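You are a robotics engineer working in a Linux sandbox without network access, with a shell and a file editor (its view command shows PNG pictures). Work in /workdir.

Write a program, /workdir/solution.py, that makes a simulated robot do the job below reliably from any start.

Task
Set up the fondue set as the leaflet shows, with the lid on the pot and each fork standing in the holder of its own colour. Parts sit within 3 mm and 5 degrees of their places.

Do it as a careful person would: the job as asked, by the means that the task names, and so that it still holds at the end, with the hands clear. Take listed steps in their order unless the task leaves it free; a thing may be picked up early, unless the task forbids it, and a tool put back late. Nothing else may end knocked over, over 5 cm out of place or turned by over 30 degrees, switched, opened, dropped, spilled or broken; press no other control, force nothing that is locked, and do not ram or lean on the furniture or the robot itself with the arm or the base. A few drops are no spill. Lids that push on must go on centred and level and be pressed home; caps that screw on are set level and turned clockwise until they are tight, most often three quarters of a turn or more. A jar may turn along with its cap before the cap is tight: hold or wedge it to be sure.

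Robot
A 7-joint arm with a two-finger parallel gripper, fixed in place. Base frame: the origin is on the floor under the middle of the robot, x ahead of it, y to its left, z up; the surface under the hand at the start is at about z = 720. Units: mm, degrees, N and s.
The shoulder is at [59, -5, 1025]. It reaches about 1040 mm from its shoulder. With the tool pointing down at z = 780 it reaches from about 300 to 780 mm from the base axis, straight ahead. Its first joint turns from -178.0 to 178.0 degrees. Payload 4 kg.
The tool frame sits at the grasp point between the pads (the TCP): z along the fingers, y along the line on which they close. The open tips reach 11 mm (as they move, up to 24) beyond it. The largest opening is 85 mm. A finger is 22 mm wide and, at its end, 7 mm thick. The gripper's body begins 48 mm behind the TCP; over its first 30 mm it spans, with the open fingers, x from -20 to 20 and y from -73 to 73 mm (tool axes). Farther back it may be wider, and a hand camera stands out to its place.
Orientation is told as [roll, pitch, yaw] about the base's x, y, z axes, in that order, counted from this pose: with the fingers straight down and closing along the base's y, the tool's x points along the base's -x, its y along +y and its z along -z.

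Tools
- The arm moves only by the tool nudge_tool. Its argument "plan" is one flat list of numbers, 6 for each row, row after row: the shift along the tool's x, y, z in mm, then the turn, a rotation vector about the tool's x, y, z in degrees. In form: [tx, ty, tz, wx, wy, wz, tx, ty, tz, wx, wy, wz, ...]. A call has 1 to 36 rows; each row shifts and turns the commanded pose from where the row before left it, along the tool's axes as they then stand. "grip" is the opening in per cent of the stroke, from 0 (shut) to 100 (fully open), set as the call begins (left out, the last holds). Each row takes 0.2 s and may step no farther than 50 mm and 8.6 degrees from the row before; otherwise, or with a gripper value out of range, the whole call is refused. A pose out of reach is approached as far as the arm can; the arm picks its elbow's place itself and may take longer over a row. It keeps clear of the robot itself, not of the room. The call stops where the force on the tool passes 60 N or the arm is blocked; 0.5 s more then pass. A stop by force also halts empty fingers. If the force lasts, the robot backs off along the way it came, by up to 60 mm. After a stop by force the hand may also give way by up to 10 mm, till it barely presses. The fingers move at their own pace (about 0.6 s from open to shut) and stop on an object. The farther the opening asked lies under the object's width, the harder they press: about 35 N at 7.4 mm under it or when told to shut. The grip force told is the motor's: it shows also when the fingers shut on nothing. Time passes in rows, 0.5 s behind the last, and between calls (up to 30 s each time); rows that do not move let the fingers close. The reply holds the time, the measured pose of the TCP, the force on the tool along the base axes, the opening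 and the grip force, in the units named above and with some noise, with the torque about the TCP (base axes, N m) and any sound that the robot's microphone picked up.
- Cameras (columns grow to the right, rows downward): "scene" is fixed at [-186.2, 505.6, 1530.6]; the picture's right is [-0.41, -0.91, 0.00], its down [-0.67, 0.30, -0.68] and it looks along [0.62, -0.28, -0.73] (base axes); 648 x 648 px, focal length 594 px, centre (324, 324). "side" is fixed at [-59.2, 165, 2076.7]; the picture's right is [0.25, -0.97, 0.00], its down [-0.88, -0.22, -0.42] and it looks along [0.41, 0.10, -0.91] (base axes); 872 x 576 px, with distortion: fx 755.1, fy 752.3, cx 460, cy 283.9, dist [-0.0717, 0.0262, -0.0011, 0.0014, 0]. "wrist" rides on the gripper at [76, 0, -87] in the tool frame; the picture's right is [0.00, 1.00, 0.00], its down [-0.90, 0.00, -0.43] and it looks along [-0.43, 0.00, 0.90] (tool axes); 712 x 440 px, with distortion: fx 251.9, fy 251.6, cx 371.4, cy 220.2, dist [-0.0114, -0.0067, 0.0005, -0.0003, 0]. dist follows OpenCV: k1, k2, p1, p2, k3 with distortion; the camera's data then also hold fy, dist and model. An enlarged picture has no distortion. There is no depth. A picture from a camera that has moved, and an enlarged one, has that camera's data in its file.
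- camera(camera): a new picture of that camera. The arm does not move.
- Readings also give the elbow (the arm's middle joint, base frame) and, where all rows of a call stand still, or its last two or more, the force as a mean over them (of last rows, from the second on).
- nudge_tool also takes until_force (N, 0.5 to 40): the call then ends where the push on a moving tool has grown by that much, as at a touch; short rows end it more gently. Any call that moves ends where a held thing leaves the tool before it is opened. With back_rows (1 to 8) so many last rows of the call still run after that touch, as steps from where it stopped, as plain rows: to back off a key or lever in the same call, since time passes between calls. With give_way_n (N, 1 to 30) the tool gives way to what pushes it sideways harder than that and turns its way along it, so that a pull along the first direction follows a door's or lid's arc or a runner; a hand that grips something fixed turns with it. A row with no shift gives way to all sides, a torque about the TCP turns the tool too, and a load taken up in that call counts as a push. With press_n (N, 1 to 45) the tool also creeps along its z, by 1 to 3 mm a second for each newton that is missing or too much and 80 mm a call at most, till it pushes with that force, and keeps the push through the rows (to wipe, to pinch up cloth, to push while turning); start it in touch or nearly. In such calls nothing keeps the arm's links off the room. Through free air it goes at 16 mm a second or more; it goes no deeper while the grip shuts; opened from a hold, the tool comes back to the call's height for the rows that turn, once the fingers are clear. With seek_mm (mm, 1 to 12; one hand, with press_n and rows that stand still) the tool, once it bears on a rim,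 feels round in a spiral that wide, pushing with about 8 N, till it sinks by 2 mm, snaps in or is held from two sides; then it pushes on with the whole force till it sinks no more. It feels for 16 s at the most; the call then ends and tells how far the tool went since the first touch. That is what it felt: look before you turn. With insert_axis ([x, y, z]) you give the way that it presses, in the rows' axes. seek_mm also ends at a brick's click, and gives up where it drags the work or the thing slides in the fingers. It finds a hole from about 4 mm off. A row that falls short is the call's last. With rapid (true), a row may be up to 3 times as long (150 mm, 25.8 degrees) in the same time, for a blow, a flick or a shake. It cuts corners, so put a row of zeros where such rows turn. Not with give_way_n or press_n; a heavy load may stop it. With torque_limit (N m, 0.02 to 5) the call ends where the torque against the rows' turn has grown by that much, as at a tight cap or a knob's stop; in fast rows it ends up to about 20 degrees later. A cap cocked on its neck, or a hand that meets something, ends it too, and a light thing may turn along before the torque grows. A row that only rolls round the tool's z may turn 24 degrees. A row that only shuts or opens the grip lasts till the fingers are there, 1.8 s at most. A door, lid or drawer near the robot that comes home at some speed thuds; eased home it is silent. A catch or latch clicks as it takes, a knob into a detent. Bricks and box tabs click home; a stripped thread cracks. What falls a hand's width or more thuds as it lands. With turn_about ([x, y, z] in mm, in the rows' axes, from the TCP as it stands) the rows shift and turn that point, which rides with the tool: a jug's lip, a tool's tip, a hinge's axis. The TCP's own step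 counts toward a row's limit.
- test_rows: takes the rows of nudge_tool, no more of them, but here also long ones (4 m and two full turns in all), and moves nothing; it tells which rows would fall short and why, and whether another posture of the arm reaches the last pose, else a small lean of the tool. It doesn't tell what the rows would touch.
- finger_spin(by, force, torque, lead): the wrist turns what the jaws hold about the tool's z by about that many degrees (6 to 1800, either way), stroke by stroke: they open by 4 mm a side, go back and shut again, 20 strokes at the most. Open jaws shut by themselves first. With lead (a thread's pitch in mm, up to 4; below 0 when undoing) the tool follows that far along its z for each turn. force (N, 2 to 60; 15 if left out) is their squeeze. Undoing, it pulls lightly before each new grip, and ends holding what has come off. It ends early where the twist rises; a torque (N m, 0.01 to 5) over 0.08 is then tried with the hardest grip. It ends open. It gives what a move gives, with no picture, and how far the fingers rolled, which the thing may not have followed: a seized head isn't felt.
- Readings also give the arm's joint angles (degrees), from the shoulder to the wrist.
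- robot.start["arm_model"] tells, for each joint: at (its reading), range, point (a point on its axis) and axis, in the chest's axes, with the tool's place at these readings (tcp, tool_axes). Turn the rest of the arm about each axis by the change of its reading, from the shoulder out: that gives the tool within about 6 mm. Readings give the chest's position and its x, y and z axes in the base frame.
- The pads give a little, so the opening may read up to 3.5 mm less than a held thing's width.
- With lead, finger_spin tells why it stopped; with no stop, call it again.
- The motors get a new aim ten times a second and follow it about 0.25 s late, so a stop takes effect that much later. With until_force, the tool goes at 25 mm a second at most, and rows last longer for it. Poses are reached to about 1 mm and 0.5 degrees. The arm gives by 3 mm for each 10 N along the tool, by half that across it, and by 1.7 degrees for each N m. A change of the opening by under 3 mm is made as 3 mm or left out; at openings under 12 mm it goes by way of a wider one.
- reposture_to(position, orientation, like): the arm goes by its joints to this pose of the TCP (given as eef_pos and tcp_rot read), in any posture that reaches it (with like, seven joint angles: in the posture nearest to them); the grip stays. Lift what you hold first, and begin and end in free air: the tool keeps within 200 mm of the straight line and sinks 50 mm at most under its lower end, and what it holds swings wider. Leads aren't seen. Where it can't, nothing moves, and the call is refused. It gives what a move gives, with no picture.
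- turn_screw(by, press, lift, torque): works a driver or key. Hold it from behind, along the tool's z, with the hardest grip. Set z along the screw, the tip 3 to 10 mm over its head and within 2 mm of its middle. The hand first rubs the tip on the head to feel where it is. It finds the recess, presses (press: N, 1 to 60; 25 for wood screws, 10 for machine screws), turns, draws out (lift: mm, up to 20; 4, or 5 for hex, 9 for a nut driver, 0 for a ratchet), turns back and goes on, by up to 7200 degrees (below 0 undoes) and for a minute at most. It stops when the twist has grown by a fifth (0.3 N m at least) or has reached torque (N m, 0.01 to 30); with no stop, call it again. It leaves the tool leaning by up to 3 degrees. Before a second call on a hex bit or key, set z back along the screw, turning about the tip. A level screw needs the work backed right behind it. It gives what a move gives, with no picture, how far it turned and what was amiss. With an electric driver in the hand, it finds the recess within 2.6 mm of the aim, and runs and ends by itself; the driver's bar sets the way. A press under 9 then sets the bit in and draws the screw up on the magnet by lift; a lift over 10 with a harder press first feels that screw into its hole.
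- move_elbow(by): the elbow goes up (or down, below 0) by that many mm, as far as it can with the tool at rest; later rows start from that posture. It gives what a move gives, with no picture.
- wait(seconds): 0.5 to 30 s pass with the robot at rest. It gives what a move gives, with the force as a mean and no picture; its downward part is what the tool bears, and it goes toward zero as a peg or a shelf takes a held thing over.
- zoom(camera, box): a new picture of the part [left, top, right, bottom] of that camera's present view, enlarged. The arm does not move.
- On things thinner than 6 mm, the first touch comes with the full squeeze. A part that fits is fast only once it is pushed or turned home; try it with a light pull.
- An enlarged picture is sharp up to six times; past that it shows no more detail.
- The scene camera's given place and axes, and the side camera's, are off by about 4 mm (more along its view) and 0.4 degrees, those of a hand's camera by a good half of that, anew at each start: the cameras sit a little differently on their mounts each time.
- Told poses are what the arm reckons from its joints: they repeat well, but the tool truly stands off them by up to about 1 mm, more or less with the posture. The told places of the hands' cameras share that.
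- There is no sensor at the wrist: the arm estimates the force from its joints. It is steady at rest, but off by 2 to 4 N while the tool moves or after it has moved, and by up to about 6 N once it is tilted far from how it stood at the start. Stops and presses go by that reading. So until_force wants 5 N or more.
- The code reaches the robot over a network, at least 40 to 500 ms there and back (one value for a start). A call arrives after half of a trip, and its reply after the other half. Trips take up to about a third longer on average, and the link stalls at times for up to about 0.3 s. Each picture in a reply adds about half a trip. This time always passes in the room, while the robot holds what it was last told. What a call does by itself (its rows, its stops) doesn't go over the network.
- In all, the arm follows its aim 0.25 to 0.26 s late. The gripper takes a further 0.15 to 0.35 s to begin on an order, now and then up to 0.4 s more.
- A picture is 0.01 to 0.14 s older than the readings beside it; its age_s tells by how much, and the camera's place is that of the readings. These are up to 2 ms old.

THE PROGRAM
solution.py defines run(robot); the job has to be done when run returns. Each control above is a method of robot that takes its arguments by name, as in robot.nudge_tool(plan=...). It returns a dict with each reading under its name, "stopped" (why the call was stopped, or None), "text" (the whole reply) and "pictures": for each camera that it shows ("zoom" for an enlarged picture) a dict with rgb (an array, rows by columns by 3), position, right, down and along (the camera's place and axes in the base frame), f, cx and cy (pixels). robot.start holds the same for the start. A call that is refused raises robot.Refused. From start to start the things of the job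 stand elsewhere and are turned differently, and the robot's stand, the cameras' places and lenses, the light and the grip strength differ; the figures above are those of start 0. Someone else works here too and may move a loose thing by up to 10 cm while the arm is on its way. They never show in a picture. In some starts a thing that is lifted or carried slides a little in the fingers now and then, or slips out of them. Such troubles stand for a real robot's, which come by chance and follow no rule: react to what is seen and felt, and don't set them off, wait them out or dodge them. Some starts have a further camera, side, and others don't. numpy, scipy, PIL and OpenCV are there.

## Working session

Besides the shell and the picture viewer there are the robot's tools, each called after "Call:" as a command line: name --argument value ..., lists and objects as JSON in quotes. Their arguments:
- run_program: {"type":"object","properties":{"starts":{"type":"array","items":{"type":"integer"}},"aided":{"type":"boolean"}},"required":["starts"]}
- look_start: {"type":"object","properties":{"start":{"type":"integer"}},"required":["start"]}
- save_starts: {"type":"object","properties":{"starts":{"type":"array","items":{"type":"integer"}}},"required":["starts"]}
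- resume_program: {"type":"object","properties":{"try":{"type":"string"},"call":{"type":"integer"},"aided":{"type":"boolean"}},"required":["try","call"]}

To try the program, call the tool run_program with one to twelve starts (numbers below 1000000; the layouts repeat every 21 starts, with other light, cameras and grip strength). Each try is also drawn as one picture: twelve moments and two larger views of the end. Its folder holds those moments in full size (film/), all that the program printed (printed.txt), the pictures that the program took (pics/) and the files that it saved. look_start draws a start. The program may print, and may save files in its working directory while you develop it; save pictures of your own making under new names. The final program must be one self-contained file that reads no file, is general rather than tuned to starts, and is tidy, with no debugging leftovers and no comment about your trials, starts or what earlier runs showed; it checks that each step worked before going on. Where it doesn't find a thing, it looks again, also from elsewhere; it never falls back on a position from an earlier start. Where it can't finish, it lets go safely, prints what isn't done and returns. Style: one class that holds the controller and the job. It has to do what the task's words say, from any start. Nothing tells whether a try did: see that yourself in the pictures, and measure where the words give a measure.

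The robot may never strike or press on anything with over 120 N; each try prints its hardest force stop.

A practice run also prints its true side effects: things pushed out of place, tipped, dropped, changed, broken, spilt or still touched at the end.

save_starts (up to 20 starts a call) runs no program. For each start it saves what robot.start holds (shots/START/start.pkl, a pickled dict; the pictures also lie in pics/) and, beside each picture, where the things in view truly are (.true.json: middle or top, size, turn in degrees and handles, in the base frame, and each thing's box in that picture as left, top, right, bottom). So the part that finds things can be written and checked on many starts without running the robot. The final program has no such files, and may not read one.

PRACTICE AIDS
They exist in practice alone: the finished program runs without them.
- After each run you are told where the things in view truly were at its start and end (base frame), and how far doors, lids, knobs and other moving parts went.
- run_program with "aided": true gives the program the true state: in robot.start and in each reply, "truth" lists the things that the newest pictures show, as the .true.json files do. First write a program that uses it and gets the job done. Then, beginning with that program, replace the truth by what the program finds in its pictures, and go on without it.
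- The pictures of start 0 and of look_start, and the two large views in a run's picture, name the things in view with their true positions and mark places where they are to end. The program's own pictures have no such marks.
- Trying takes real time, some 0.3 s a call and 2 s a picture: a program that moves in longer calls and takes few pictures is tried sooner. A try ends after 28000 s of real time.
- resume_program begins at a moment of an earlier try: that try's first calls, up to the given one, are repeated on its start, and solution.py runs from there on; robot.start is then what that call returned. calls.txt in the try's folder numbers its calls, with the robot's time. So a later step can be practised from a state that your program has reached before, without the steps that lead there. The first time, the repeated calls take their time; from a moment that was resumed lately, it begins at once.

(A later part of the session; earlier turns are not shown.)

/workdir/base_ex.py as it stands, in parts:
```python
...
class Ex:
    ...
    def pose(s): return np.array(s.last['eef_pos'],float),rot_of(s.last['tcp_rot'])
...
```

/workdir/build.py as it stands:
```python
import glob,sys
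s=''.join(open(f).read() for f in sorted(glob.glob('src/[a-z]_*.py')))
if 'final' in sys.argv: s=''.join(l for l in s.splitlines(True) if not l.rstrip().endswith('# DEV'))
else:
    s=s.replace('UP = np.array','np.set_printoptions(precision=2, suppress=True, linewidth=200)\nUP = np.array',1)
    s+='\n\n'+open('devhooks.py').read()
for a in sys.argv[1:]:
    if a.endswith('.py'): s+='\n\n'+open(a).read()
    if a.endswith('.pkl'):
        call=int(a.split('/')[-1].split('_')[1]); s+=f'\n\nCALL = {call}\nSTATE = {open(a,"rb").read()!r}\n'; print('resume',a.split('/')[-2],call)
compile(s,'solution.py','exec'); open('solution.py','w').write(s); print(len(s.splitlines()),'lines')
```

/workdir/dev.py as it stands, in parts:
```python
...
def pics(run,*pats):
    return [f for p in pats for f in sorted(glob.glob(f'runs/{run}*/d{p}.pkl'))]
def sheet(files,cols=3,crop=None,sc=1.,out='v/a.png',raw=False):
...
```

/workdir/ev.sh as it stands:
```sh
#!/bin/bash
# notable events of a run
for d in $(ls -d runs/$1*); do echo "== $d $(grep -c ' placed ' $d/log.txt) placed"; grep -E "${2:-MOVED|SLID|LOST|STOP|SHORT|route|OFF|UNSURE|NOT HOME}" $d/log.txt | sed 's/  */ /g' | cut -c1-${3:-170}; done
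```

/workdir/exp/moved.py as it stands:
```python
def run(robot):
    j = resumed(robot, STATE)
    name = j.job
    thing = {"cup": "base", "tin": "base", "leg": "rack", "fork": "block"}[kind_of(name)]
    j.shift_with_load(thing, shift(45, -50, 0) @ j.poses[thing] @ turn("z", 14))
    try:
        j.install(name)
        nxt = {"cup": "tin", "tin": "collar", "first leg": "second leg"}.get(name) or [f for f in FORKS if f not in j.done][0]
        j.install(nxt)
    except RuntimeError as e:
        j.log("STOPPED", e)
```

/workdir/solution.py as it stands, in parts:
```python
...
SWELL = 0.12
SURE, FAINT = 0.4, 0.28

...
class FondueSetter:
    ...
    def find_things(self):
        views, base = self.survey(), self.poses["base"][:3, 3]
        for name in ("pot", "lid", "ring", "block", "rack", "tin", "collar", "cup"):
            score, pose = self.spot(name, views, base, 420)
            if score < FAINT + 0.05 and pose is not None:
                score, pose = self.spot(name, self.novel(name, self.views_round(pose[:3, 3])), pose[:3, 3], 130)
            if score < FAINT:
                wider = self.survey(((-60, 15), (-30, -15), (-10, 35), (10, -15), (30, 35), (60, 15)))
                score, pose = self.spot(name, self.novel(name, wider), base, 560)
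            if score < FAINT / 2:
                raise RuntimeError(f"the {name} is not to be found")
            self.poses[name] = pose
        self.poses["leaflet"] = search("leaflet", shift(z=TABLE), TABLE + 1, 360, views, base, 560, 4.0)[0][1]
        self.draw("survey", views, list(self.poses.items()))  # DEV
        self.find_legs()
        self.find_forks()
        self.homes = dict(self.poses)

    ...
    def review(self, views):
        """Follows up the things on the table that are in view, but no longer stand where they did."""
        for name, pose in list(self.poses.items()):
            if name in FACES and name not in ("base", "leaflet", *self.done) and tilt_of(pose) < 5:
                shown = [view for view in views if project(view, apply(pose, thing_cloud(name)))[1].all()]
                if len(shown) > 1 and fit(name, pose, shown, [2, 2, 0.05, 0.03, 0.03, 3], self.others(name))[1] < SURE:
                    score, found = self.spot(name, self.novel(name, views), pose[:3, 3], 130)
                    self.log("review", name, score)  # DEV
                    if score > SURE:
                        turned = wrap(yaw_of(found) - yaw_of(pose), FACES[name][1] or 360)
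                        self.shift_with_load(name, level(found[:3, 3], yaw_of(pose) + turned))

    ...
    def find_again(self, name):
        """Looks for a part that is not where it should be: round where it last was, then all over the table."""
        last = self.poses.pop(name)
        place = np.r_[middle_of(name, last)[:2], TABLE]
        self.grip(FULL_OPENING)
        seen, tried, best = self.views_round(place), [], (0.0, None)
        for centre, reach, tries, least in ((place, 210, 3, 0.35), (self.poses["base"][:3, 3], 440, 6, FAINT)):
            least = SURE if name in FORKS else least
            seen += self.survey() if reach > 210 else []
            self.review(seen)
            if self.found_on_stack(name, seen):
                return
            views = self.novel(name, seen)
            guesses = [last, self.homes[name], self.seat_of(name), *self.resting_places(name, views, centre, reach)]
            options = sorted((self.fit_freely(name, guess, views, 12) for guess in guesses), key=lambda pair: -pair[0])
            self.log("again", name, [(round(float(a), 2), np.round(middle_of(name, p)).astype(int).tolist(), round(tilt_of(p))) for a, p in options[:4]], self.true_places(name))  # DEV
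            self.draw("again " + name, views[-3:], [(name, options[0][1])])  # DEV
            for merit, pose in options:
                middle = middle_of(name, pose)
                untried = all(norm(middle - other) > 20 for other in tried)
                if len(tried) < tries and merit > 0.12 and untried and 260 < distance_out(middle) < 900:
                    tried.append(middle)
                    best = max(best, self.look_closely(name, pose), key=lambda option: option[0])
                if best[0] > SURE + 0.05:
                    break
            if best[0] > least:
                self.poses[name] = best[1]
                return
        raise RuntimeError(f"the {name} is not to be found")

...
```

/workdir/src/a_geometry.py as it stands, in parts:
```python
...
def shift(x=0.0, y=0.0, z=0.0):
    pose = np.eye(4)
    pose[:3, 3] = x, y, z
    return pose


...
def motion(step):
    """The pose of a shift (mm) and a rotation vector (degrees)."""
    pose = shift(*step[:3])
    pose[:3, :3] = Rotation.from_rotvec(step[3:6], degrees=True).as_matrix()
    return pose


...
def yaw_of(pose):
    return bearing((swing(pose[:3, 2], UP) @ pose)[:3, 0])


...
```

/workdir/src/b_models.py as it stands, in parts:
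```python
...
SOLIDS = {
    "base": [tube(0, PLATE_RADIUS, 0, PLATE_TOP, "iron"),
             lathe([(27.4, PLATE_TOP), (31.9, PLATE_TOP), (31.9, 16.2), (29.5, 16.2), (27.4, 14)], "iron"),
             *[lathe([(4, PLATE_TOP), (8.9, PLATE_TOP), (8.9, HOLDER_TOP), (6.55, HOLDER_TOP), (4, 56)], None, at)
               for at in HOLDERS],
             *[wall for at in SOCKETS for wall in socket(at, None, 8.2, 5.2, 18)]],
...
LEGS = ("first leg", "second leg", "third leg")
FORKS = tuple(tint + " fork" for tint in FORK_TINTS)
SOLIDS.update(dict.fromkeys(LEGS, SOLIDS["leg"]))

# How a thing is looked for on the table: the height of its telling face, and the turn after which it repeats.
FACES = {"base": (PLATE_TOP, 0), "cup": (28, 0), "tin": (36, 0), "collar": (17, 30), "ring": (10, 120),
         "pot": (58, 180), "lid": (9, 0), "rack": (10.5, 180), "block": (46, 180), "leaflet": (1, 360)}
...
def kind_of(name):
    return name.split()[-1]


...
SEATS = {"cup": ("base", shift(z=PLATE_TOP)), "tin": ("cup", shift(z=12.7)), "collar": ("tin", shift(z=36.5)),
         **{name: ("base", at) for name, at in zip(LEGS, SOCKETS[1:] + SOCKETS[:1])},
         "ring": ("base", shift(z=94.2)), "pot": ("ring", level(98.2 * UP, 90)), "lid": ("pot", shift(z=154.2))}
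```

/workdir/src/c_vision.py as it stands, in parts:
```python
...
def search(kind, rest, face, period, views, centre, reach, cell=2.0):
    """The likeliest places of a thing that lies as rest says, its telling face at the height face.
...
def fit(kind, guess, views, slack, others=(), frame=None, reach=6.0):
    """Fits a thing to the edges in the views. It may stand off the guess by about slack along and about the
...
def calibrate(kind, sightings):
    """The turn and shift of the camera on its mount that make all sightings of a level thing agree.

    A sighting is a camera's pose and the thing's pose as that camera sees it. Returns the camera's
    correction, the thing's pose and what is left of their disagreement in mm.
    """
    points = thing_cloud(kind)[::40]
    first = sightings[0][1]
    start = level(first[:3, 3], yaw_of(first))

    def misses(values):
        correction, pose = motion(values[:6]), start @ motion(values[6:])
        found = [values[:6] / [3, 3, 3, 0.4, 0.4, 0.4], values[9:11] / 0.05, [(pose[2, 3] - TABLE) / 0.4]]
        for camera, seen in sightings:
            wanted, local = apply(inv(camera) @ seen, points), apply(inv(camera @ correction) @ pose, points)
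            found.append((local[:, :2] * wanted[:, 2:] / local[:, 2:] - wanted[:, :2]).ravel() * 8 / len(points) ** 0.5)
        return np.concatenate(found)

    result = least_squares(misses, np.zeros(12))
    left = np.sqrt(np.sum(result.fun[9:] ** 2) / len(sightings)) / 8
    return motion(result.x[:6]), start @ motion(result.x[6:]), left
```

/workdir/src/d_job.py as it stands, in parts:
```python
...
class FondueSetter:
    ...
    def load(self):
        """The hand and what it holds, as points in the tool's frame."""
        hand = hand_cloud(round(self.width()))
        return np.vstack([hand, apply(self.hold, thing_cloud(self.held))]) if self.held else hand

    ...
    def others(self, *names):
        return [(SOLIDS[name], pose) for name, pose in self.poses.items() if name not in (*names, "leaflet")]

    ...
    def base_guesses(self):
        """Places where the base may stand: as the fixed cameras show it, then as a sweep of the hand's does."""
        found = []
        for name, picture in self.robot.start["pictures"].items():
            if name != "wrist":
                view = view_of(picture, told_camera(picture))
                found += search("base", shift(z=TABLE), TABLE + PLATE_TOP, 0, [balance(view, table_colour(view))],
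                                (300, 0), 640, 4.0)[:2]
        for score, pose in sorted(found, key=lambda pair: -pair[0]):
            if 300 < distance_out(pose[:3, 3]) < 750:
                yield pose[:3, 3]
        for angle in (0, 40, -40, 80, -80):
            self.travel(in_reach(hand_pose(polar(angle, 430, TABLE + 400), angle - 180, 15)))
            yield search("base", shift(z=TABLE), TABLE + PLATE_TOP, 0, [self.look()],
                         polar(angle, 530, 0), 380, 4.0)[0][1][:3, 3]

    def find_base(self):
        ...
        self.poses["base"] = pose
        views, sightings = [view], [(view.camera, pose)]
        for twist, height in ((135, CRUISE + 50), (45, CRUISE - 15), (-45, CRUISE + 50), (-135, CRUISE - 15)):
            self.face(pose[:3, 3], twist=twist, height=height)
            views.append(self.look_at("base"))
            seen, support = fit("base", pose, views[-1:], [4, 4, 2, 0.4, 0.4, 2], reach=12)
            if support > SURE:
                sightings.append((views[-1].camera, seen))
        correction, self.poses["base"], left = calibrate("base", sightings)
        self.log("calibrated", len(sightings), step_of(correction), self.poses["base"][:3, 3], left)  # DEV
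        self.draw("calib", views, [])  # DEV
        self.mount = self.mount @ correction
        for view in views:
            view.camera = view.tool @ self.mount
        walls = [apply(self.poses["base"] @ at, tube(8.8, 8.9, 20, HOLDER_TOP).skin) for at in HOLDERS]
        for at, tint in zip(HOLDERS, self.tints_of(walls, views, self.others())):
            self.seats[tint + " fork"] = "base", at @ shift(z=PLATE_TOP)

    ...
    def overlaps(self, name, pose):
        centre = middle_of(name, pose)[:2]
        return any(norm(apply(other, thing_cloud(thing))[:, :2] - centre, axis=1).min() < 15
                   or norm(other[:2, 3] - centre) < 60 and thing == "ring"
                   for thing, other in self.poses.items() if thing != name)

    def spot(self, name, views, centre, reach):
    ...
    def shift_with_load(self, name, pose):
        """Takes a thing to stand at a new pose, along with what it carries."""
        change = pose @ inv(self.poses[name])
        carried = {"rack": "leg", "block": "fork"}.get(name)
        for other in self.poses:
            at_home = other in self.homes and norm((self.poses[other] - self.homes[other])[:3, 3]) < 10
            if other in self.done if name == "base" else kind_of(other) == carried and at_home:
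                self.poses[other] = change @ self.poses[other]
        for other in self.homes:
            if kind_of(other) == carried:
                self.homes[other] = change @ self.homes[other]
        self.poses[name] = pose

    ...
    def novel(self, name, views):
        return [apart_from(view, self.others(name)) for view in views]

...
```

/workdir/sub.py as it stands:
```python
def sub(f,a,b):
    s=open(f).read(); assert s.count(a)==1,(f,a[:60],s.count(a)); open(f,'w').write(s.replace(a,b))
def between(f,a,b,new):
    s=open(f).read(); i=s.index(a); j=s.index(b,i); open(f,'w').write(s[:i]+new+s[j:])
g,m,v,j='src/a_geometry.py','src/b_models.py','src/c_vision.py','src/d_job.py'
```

```bash
cd /workdir && ./ev.sh 029 "BASE|fit base|placed|LOST|STOP|HOME"; python3 build.py exp/moved.py runs/027_start38/state_86_try_first_leg.pkl
```

```text
== runs/029_start38 2 placed
 143.9 #66 fit base [ 0.88 -0.23 -0.06 0. -0.01 -0.89] support 0.04
 156.4 #72 BASE again [549.75 245.56 719.69] support 0.61
 164.0 #77 fit base [-0.02 0.18 0.38 -0.02 0.02 -0.02] support 0.75
 174.6 #82 placed tin [ 0.04 0.43 1.14 -0.14 0.21 -0.15] TRUE-mine [-0.8 -0.4 -1. ] tilt 0/0.3
 196.3 #94 fit base [-0.06 -0.29 -0.26 0.04 0. -0.05] support 0.75
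 206.2 #99 placed collar [ 0.01 -0.02 1.29 -0.06 -0.05 -0.29] TRUE-mine [-0.5 -0.2 -1.2] tilt 0/0.1
resume 027_start38 86
1758 lines
```

Call:
resume_program --try "027_start38" --call 86 --aided true

```text
start 38: the program ran to its end; ended at 311 s after 40 calls; force stops 0; side effects: none; picture: runs/030_start38/film.png
truly, at the start (base frame, mm): fondue stand base middle [549.0, 245.0, 749.0], turned -45.0 degrees; burner cup middle [360.0, 202.0, 734.0], turned 36.0 degrees; fuel tin middle [435.0, 98.0, 738.0], turned -37.0 degrees; flame collar middle [524.0, 39.0, 728.0], turned 131.0 degrees; bowed leg middle [524.0, 537.0, 781.0], turned 40.0 degrees; bowed leg middle [557.0, 497.0, 781.0], turned 40.0 degrees; bowed leg middle [591.0, 458.0, 781.0], turned 40.0 degrees; pot ring middle [415.0, 411.0, 725.0], turned -28.0 degrees; fondue pot middle [829.0, 79.0, 751.0], turned -48.0 degrees; pot lid middle [656.0, -13.0, 740.0], turned 41.0 degrees; red fondue fork middle [285.0, 335.0, 808.0], turned -38.0 degrees; yellow fondue fork middle [224.0, 326.0, 808.0], turned -38.0 degrees; green fondue fork middle [319.0, 308.0, 808.0], turned -38.0 degrees; blue fondue fork middle [258.0, 300.0, 808.0], turned -38.0 degrees; white fondue fork middle [292.0, 274.0, 808.0], turned -38.0 degrees; orange fondue fork middle [251.0, 361.0, 808.0], turned -38.0 degrees
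truly, at the end (base frame, mm): fondue stand base middle [549.0, 245.0, 749.0], turned -45.0 degrees; burner cup middle [550.0, 246.0, 743.0], turned 66.0 degrees; fuel tin middle [549.0, 245.0, 751.0], turned -22.0 degrees; flame collar middle [550.0, 245.0, 765.0], turned 135.0 degrees; bowed leg middle [524.0, 537.0, 781.0], turned 40.0 degrees; bowed leg middle [557.0, 497.0, 781.0], turned 40.0 degrees; bowed leg middle [591.0, 458.0, 781.0], turned 40.0 degrees; pot ring middle [415.0, 411.0, 725.0], turned -28.0 degrees; fondue pot middle [829.0, 79.0, 751.0], turned -48.0 degrees; pot lid middle [656.0, -13.0, 740.0], turned 41.0 degrees; red fondue fork middle [285.0, 335.0, 808.0], turned -38.0 degrees; yellow fondue fork middle [224.0, 326.0, 808.0], turned -38.0 degrees; green fondue fork middle [319.0, 308.0, 808.0], turned -38.0 degrees; blue fondue fork middle [258.0, 300.0, 808.0], turned -38.0 degrees; white fondue fork middle [292.0, 274.0, 808.0], turned -38.0 degrees; orange fondue fork middle [251.0, 361.0, 808.0], turned -38.0 degrees
```

```bash
cd /workdir && ./ev.sh 030 "review|again|closely|placed|LOST|STOP|HOME|grasp"; python3 build.py exp/moved.py runs/027_start38/state_195_try_green_fork.pkl
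```

```text
== runs/030_start38 0 placed
 187.3 #88 grasp first leg twist -161.55 lean 5.98 bend 71.66 width 10 cost 0.0
 196.4 #91 LOST first leg [643.2 418.6 869.5]
 211.8 #98 review rack 0.2
 211.8 #98 again first leg [(0.14, [546, 280, 734], 104), (0.13, [565, 279, 750], 80), (0.12, [617, 229, 779], 3), (0.09, [557, 277, 735], 78)] [([524.0, 537.0, 781.0], 4
 234.6 #104 closely first leg 0.05 [549.47 278.74 742.63] TRUE-mine [ 41.5 179.3 38.4] tilt 4/72.7 OFF
 246.8 #110 closely first leg 0.14 [554.39 271.81 753.19] TRUE-mine [ 36.6 186.2 27.8] tilt 4/75.6 OFF
 268.6 #120 review rack 0.2
 268.6 #120 again first leg [(0.48, [934, 682, 774], 69), (0.4, [893, 632, 785], 98), (0.36, [920, 666, 776], 103), (0.33, [913, 592, 776], 63)] [([524.0, 537.0, 781.0], 
 310.0 #126 closely first leg 0.1 [359.14 -87.54 772.63] TRUE-mine [231.9 545.5 8.4] tilt 4/100.5 OFF
 310.0 #126 STOPPED the first leg is not to be found
resume 027_start38 195
1758 lines
```

Call:
resume_program --try "027_start38" --call 195 --aided true

```text
start 38: the program ran to its end; ended at 535 s after 69 calls; force stops 0; side effects: none; picture: runs/031_start38/film.png
truly, at the start (base frame, mm): fondue stand base middle [549.0, 245.0, 749.0], turned -45.0 degrees; burner cup middle [360.0, 202.0, 734.0], turned 36.0 degrees; fuel tin middle [435.0, 98.0, 738.0], turned -37.0 degrees; flame collar middle [524.0, 39.0, 728.0], turned 131.0 degrees; bowed leg middle [524.0, 537.0, 781.0], turned 40.0 degrees; bowed leg middle [557.0, 497.0, 781.0], turned 40.0 degrees; bowed leg middle [591.0, 458.0, 781.0], turned 40.0 degrees; pot ring middle [415.0, 411.0, 725.0], turned -28.0 degrees; fondue pot middle [829.0, 79.0, 751.0], turned -48.0 degrees; pot lid middle [656.0,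 -13.0, 740.0], turned 41.0 degrees; red fondue fork middle [285.0, 335.0, 808.0], turned -38.0 degrees; yellow fondue fork middle [224.0, 326.0, 808.0], turned -38.0 degrees; green fondue fork middle [319.0, 308.0, 808.0], turned -38.0 degrees; blue fondue fork middle [258.0, 300.0, 808.0], turned -38.0 degrees; white fondue fork middle [292.0, 274.0, 808.0], turned -38.0 degrees; orange fondue fork middle [251.0, 361.0, 808.0], turned -38.0 degrees
truly, at the end (base frame, mm): fondue stand base middle [549.0, 245.0, 749.0], turned -45.0 degrees; burner cup middle [550.0, 246.0, 743.0], turned 66.0 degrees; fuel tin middle [549.0, 245.0, 751.0], turned -22.0 degrees; flame collar middle [550.0, 245.0, 765.0], turned 135.0 degrees; bowed leg middle [499.0, 195.0, 778.0], turned -135.0 degrees; bowed leg middle [531.0, 315.0, 778.0], turned 105.0 degrees; bowed leg middle [618.0, 227.0, 778.0], turned -15.0 degrees; pot ring middle [543.0, 240.0, 819.0], turned -45.0 degrees; fondue pot middle [550.0, 246.0, 849.0], turned 45.0 degrees; pot lid middle [551.0, 245.0, 894.0], turned 70.0 degrees; red fondue fork middle [478.0, 321.0, 811.0], turned -8.0 degrees; yellow fondue fork middle [224.0, 326.0, 808.0], turned -38.0 degrees; green fondue fork middle [448.0, 239.0, 811.0], turned 171.0 degrees; blue fondue fork middle [258.0, 299.0, 808.0], turned -38.0 degrees; white fondue fork middle [292.0, 273.0, 808.0], turned -38.0 degrees; orange fondue fork middle [251.0, 360.0, 808.0], turned -38.0 degrees
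```

```bash
cd /workdir && ./ev.sh 031 "review|again|closely|placed|LOST|STOP|HOME|grasp"
```

```text
== runs/031_start38 2 placed
 397.4 #197 grasp green fork twist 70.25 lean 4.75 bend 39.65 width 13 cost 0.0
 402.9 #200 LOST green fork [361.8 259.5 937.1]
 415.5 #207 review block 0.15
 415.5 #207 again green fork [(0.54, [319, 309, 808], 5), (0.34, [315, 304, 899], 177), (0.08, [259, 339, 727], 88), (0.08, [263, 339, 736], 90)] [([319.0, 308.0, 808.0],
 432.0 #213 closely green fork 0.61 [319.08 308.87 807.93] TRUE-mine [-0.1 -0.9 0.1] tilt 5/4.8
 432.0 #213 grasp green fork twist 99.94 lean 4.8 bend 38.23 width 13 cost 0.0
 469.6 #231 placed green fork [-0.02 0.5 -0.38 1.93 -1.24 -0.15] TRUE-mine [-0.5 -0.6 -0.1] tilt 2/2.3
 469.6 #231 grasp red fork twist -25.57 lean 4.41 bend 38.46 width 13 cost 0.0
 474.5 #234 LOST red fork [321.8 278.6 937.5]
 485.9 #241 review block 0.24
 485.9 #241 again red fork [(0.62, [285, 335, 808], 5), (0.3, [280, 329, 900], 176), (0.12, [231, 349, 743], 95), (0.12, [230, 348, 764], 99)] [([285.0, 334.0, 808.0], 5)
 501.7 #247 closely red fork 0.59 [284.87 334.53 807.87] TRUE-mine [ 0.1 -0.5 0.1] tilt 5/4.7
 501.7 #247 grasp red fork twist 48.83 lean 4.71 bend 38.39 width 13 cost 0.0
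 534.5 #264 placed red fork [-0.37 0.42 -0.63 -1.61 1.5 0.19] TRUE-mine [ 0.6 0.1 -0. ] tilt 2/2.2
```

```bash
cd /workdir && for k in pot lid ring block rack tin collar cup; do echo $k $(cat runs/027*/log.txt | grep " spot $k" | sed 's/.*spot [a-z]* \[(\([0-9.]*\).*/\1/' | sort -n | tr '\n' ' '); done; grep -h "spot" runs/030*/log.txt runs/031*/log.txt; cat > t26.py <<'E'
from dev import *
exec(''.join(l for l in open('src/d_job.py') if not l.rstrip().endswith('# DEV')))
def mk(poses):
    J=FondueSetter.__new__(FondueSetter); J.poses=dict(poses); J.seats=dict(SEATS); J.done=[]; return J
for run,name in (('030','rack'),('031','block')):
    fs=pics(run,'*again*')[:3]; vs=[load(f) for f in fs]; J=mk(vs[0].d['poses']); pose=J.poses[name]; table=J.poses['base'][2,3]
    for tag,vv in (('plain',vs),('novel',J.novel(name,vs))):
        for sc,g in search(name,shift(z=table),table+FACES[name][0],180,vv,pose[:3,3],170)[:3]:
            print(name,tag,round(float(sc),2),g[:2,3],round(yaw_of(g)),J.overlaps(name,g),[round(fit(name,g,w,[2,2,.05,.03,.03,3],o)[1],2) for w,o in ((vv,J.others(name)),(vs,()))])
    print('stale',fit(name,pose,vs,[2,2,.05,.03,.03,3],J.others(name))[1])
sheet(pics('030','*again*')[:3]+pics('031','*again*')[:3],3,sc=.6)
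E
python3 t26.py
```

```text
pot 0.46 0.5 0.52 0.52 0.53 0.53 0.54 0.54 0.56 0.56 0.57 0.59
lid 0.54 0.58 0.59 0.6 0.6 0.6 0.61 0.62 0.62 0.63 0.63 0.65
ring 0.48 0.52 0.52 0.55 0.56 0.56 0.57 0.57 0.58 0.58 0.58 0.61
block 0.44 0.49 0.49 0.5 0.5 0.51 0.51 0.51 0.52 0.53 0.56 0.56
rack 0.47 0.48 0.51 0.51 0.53 0.54 0.54 0.55 0.55 0.55 0.56 0.57
tin 0.53 0.59 0.59 0.6 0.61 0.62 0.63 0.63 0.63 0.64 0.64 0.66
collar 0.27 0.33 0.36 0.38 0.39 0.41 0.41 0.42 0.48 0.48 0.51 0.53 0.58
cup 0.49 0.49 0.53 0.53 0.59 0.6 0.62 0.63 0.64 0.65 0.65 0.66
 211.8 #98 spot rack [(0.2, [523.0, 520.0]), (0.17, [574.0, 459.0]), (0.18, [612.0, 485.0])]
 268.6 #120 spot rack [(0.2, [525.0, 518.0]), (0.19, [571.0, 464.0]), (0.18, [612.0, 485.0])]
 415.5 #207 spot block [(0.14, [302.0, 357.0]), (0.15, [241.0, 348.0]), (0.08, [343.0, 269.0])]
 485.9 #241 spot block [(0.24, [309.0, 295.0]), (0.22, [241.0, 348.0]), (0.16, [302.0, 356.0])]
rack plain 0.5 [549.77 490.17] 39 True [np.float64(0.58), np.float64(0.56)]
rack plain 0.18 [523.77 522.17] 39 False [np.float64(0.22), np.float64(0.21)]
rack plain 0.16 [575.77 458.17] 39 False [np.float64(0.19), np.float64(0.19)]
rack novel 0.46 [549.77 490.17] 39 True [np.float64(0.56), np.float64(0.56)]
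rack novel 0.18 [523.77 522.17] 39 False [np.float64(0.22), np.float64(0.21)]
rack novel 0.15 [575.77 458.17] 39 False [np.float64(0.19), np.float64(0.19)]
stale 0.07012639765349914
block plain 0.44 [276.07 322.03] 140 True [np.float64(0.56), np.float64(0.56)]
block plain 0.16 [310.07 296.03] 145 True [np.float64(0.24), np.float64(0.24)]
block plain 0.11 [302.07 356.03] 140 False [np.float64(0.19), np.float64(0.19)]
block novel 0.38 [276.07 322.03] 140 True [np.float64(0.54), np.float64(0.56)]
block novel 0.15 [310.07 296.03] 145 True [np.float64(0.22), np.float64(0.24)]
block novel 0.1 [302.07 356.03] 140 False [np.float64(0.18), np.float64(0.19)]
stale 0.04525328080579769
```

View /workdir/v/a.png

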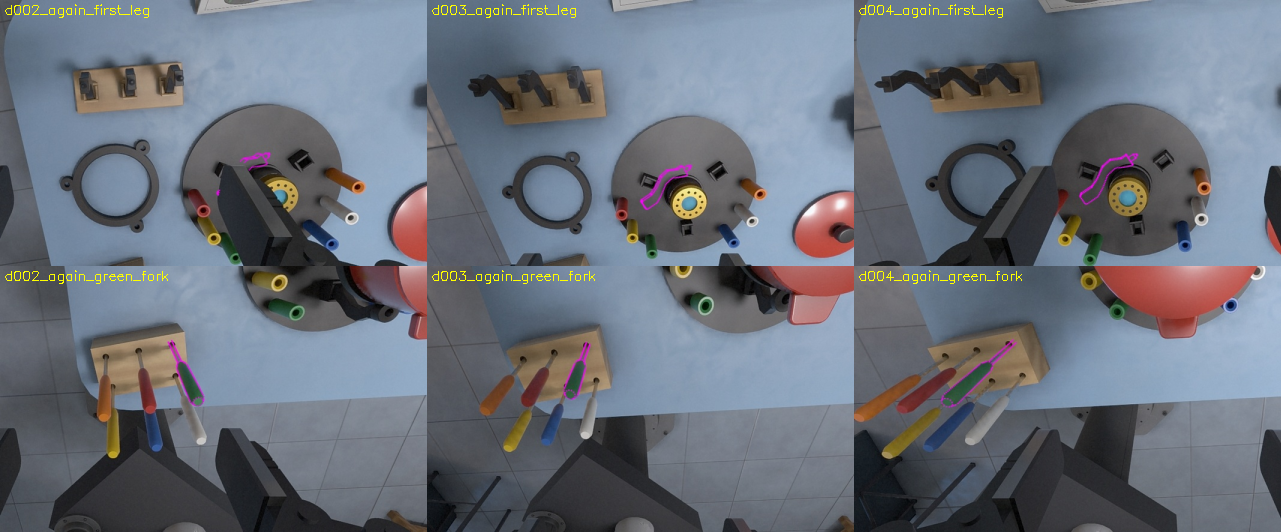

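```bash
cd /workdir && python3 - <<'E'
from sub import *
sub(j,'''                   for thing, other in self.poses.items() if thing != name)
''','''                   for thing, other in self.poses.items() if kind_of(thing) not in (name, STOCK.get(name)))
''')
sub(j,'''        change = pose @ inv(self.poses[name])
        carried = {"rack": "leg", "block": "fork"}.get(name)
''','''        change, carried = pose @ inv(self.poses[name]), STOCK.get(name)
''')
sub(m,'''SOLIDS.update(dict.fromkeys(LEGS, SOLIDS["leg"]))
''','''SOLIDS.update(dict.fromkeys(LEGS, SOLIDS["leg"]))
STOCK = {"rack": "leg", "block": "fork"}
''')
E
python3 build.py exp/moved.py runs/027_start38/state_86_try_first_leg.pkl
```

```text
resume 027_start38 86
1758 lines
```

Call:
resume_program --try "027_start38" --call 86 --aided true

```text
start 38: the program ran to its end; ended at 298 s after 53 calls; force stops 0; side effects: none; picture: runs/032_start38/film.png
truly, at the start (base frame, mm): fondue stand base middle [549.0, 245.0, 749.0], turned -45.0 degrees; burner cup middle [360.0, 202.0, 734.0], turned 36.0 degrees; fuel tin middle [435.0, 98.0, 738.0], turned -37.0 degrees; flame collar middle [524.0, 39.0, 728.0], turned 131.0 degrees; bowed leg middle [524.0, 537.0, 781.0], turned 40.0 degrees; bowed leg middle [557.0, 497.0, 781.0], turned 40.0 degrees; bowed leg middle [591.0, 458.0, 781.0], turned 40.0 degrees; pot ring middle [415.0, 411.0, 725.0], turned -28.0 degrees; fondue pot middle [829.0, 79.0, 751.0], turned -48.0 degrees; pot lid middle [656.0, -13.0, 740.0], turned 41.0 degrees; red fondue fork middle [285.0, 335.0, 808.0], turned -38.0 degrees; yellow fondue fork middle [224.0, 326.0, 808.0], turned -38.0 degrees; green fondue fork middle [319.0, 308.0,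 808.0], turned -38.0 degrees; blue fondue fork middle [258.0, 300.0, 808.0], turned -38.0 degrees; white fondue fork middle [292.0, 274.0, 808.0], turned -38.0 degrees; orange fondue fork middle [251.0, 361.0, 808.0], turned -38.0 degrees
truly, at the end (base frame, mm): fondue stand base middle [549.0, 245.0, 749.0], turned -45.0 degrees; burner cup middle [550.0, 246.0, 743.0], turned 66.0 degrees; fuel tin middle [549.0, 245.0, 751.0], turned -22.0 degrees; flame collar middle [550.0, 245.0, 765.0], turned 135.0 degrees; bowed leg middle [524.0, 537.0, 781.0], turned 40.0 degrees; bowed leg middle [531.0, 316.0, 778.0], turned 105.0 degrees; bowed leg middle [620.0, 226.0, 778.0], turned -15.0 degrees; pot ring middle [415.0, 411.0, 725.0], turned -28.0 degrees; fondue pot middle [829.0, 79.0, 751.0], turned -48.0 degrees; pot lid middle [656.0, -13.0, 740.0], turned 41.0 degrees; red fondue fork middle [285.0, 335.0, 808.0], turned -38.0 degrees; yellow fondue fork middle [224.0, 326.0, 808.0], turned -38.0 degrees; green fondue fork middle [319.0, 308.0, 808.0], turned -38.0 degrees; blue fondue fork middle [258.0, 300.0, 808.0], turned -38.0 degrees; white fondue fork middle [292.0, 274.0, 808.0], turned -38.0 degrees; orange fondue fork middle [251.0, 361.0, 808.0], turned -38.0 degrees
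```

```bash
cd /workdir && ./ev.sh 032 "review|again|closely|placed|LOST|STOP|HOME|grasp" 140; python3 build.py exp/moved.py runs/027_start38/state_195_try_green_fork.pkl
```

```text
== runs/032_start38 2 placed
 187.3 #88 grasp first leg twist -161.55 lean 5.98 bend 71.66 width 10 cost 0.0
 196.3 #91 LOST first leg [643.4 418.8 870.1]
 211.7 #98 review rack 0.51
 211.7 #98 again first leg [(0.39, [590, 457, 779], 7), (0.36, [464, 618, 777], 98), (0.18, [620, 233, 772], 8), (0.12, [577, 256, 730], 86)
 233.1 #104 closely first leg 0.59 [591.16 457.51 780.17] TRUE-mine [-0.2 0.5 0.8] tilt 4/4.3
 233.1 #104 grasp first leg twist 0.22 lean 15.68 bend 46.94 width 10 cost 10
 266.6 #122 placed first leg [ 1.85 0.5 -0.88 0.3 1.32 -0.15] TRUE-mine [-1.2 -0.5 0.8] tilt 2/1.4
 266.6 #122 grasp second leg twist -4.61 lean 15.97 bend 46.79 width 10 cost 10
 297.7 #139 placed second leg [ 0.54 -0.49 -0.43 -0.19 1.85 0.08] TRUE-mine [0.2 0.1 0.6] tilt 2/1.9
resume 027_start38 195
1758 lines
```

Call:
resume_program --try "027_start38" --call 195 --aided true

```text
start 38: the program ran to its end; ended at 501 s after 52 calls; force stops 0; side effects: none; picture: runs/033_start38/film.png
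truly, at the start (base frame, mm): fondue stand base middle [549.0, 245.0, 749.0], turned -45.0 degrees; burner cup middle [360.0, 202.0, 734.0], turned 36.0 degrees; fuel tin middle [435.0, 98.0, 738.0], turned -37.0 degrees; flame collar middle [524.0, 39.0, 728.0], turned 131.0 degrees; bowed leg middle [524.0, 537.0, 781.0], turned 40.0 degrees; bowed leg middle [557.0, 497.0, 781.0], turned 40.0 degrees; bowed leg middle [591.0, 458.0, 781.0], turned 40.0 degrees; pot ring middle [415.0, 411.0, 725.0], turned -28.0 degrees; fondue pot middle [829.0, 79.0, 751.0], turned -48.0 degrees; pot lid middle [656.0, -13.0, 740.0], turned 41.0 degrees; red fondue fork middle [285.0, 335.0, 808.0], turned -38.0 degrees; yellow fondue fork middle [224.0, 326.0, 808.0], turned -38.0 degrees; green fondue fork middle [319.0, 308.0, 808.0], turned -38.0 degrees; blue fondue fork middle [258.0, 300.0, 808.0], turned -38.0 degrees; white fondue fork middle [292.0, 274.0, 808.0], turned -38.0 degrees; orange fondue fork middle [251.0, 361.0, 808.0], turned -38.0 degrees
truly, at the end (base frame, mm): fondue stand base middle [549.0, 245.0, 749.0], turned -45.0 degrees; burner cup middle [550.0, 246.0, 743.0], turned 66.0 degrees; bowed leg middle [499.0, 195.0, 778.0], turned -135.0 degrees; bowed leg middle [531.0, 315.0, 778.0], turned 105.0 degrees; bowed leg middle [618.0, 227.0, 778.0], turned -15.0 degrees; pot ring middle [543.0, 240.0, 819.0], turned -45.0 degrees; fondue pot middle [550.0, 246.0, 849.0], turned 45.0 degrees; pot lid middle [551.0, 245.0, 894.0], turned 70.0 degrees; red fondue fork middle [476.0, 321.0, 812.0], turned 0.0 degrees; yellow fondue fork middle [224.0, 326.0, 808.0], turned -38.0 degrees; green fondue fork middle [447.0, 238.0, 812.0], turned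 113.0 degrees; blue fondue fork middle [258.0, 299.0, 808.0], turned -38.0 degrees; white fondue fork middle [292.0, 273.0, 808.0], turned -38.0 degrees; orange fondue fork middle [251.0, 360.0, 808.0], turned -38.0 degrees; leg block middle [548.0, 489.0, 735.0], turned -50.0 degrees; fork block middle [275.0, 321.0, 743.0], turned -38.0 degrees
```

```bash
cd /workdir && ./ev.sh 033 "review|again|closely|placed|LOST|STOP|HOME|grasp" 140
```

```text
== runs/033_start38 2 placed
 397.4 #197 grasp green fork twist 70.25 lean 4.75 bend 39.65 width 13 cost 0.0
 403.0 #200 LOST green fork [361.6 259.2 936.4]
 415.3 #207 review block 0.46
 415.3 #207 again green fork [(0.56, [319, 309, 808], 5), (0.56, [319, 309, 808], 5), (0.31, [315, 303, 901], 176), (0.12, [272, 324, 736], 
 431.1 #213 closely green fork 0.6 [318.87 308.79 807.64] TRUE-mine [ 0.1 -0.8 0.4] tilt 5/4.8
 431.1 #213 grasp green fork twist -46.49 lean 41.23 bend 88.26 width 13 cost 0.0
 467.8 #230 placed green fork [ 0.28 0.17 -0.2 0.62 0.72 -0. ] TRUE-mine [0.3 0.9 0.7] tilt 1/0.9
 467.8 #230 grasp red fork twist 41.26 lean 4.39 bend 38.97 width 13 cost 0.0
 500.4 #247 placed red fork [-0.69 0.41 -0.03 2.81 1.09 -0.04] TRUE-mine [-0.2 -0.2 0.7] tilt 3/3.0
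```

```bash
cd /workdir && python3 - <<'E'
from sub import *
sub(j,'''                    if score > SURE:
                        turned''','''                    if score > LIKELY:
                        turned''')
sub(j,'''            if score < FAINT + 0.05 and pose is not None:''','''            if score < LIKELY and pose is not None:''')
sub(j,'''((place, 210, 3, 0.35), ''','''((place, 210, 3, LIKELY), ''')
sub(v,'SURE, FAINT = 0.4, 0.28','SURE, LIKELY, FAINT = 0.4, 0.35, 0.28')
E
python3 build.py final; python3 -m pyflakes solution.py 2>&1 | head; awk 'length>120{print FILENAME":"FNR": "length}' solution.py; grep -nE "DEV|self\.log|self\.draw|truly|pickle|open\(|checkpoint" solution.py; python3 - <<'E'
import ast,re
s=open('solution.py').read(); t=ast.parse(s)
names=[n.name for n in ast.walk(t) if isinstance(n,ast.FunctionDef)]+[x.id for n in t.body if isinstance(n,ast.Assign) for tg in n.targets for x in ast.walk(tg) if isinstance(x,ast.Name)]+[a.asname or a.name for n in t.body if isinstance(n,(ast.Import,ast.ImportFrom)) for a in n.names]
print('unused',[n for n in names if len(re.findall(r'\b'+n+r'\b',s))<2])
# locals assigned but never read
for f in ast.walk(t):
    if isinstance(f,ast.FunctionDef):
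        st={x.id for x in ast.walk(f) if isinstance(x,ast.Name) and isinstance(x.ctx,ast.Store)}; ld={x.id for x in ast.walk(f) if isinstance(x,ast.Name) and isinstance(x.ctx,ast.Load)}
        args={a.arg for a in f.args.args}
        u=(st|args)-ld-{'_','self'}
        if u: print(f.name,u)
print([n.name for n in t.body if isinstance(n,ast.ClassDef)])
E
```

```text
1594 lines
python3.13: No module named pyflakes
unused ['__init__']
base_guesses {'score'}
find_base {'left'}
['FondueSetter']
```

```bash
cd /workdir && grep -h calibrated runs/02*/log.txt | sed 's/  */ /g' | awk '{print $4, $NF}' | sort | uniq -c; python3 - <<'E'
from sub import *
sub(j,'for score, pose in sorted(found, key=lambda pair: -pair[0]):','for _, pose in sorted(found, key=lambda pair: -pair[0]):')
sub(j,'correction, self.poses["base"], left = calibrate','correction, self.poses["base"] = calibrate')
sub(j,'self.poses["base"][:3, 3], left)  # DEV','self.poses["base"][:3, 3])  # DEV')
sub(v,''' Returns the camera's
    correction, the thing's pose and what is left of their disagreement in mm.
''',''' Returns the camera's
    correction and the thing's pose.
''')
sub(v,'''    result = least_squares(misses, np.zeros(12))
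    left = np.sqrt(np.sum(result.fun[9:] ** 2) / len(sightings)) / 8
    return motion(result.x[:6]), start @ motion(result.x[6:]), left
''','''    values = least_squares(misses, np.zeros(12)).x
    return motion(values[:6]), start @ motion(values[6:])
''')
E
python3 build.py; cat start0/pics/000_wrist.json | head -c 300; ls start0 start0/pics
```

```text
      5 5 0.11
      6 5 0.12
      3 5 0.13
      1 5 0.14
      1 5 0.15
      2 5 0.16
      1 5 0.17
      4 5 0.18
      1 5 0.19
      2 5 0.2
      1 5 0.21
      1 5 0.23
      1 5 0.47
1740 lines
{"position": [446.5, 145.8, 1176.6], "right": [0.0009, 1.0, 0.0014], "down": [0.9023, -0.0015, 0.431], "along": [0.431, 0.0008, -0.9023], "f": 251.9, "cx": 371.4, "cy": 220.2, "fy": 251.6, "dist": [-0.0114, -0.0067, 0.0005, -0.0003, 0], "model": "radial", "age_s": 0.048}start0:
pics

start0/pics:
000_scene.json
000_scene.png
000_side.json
000_side.png
000_wrist.json
000_wrist.png
```

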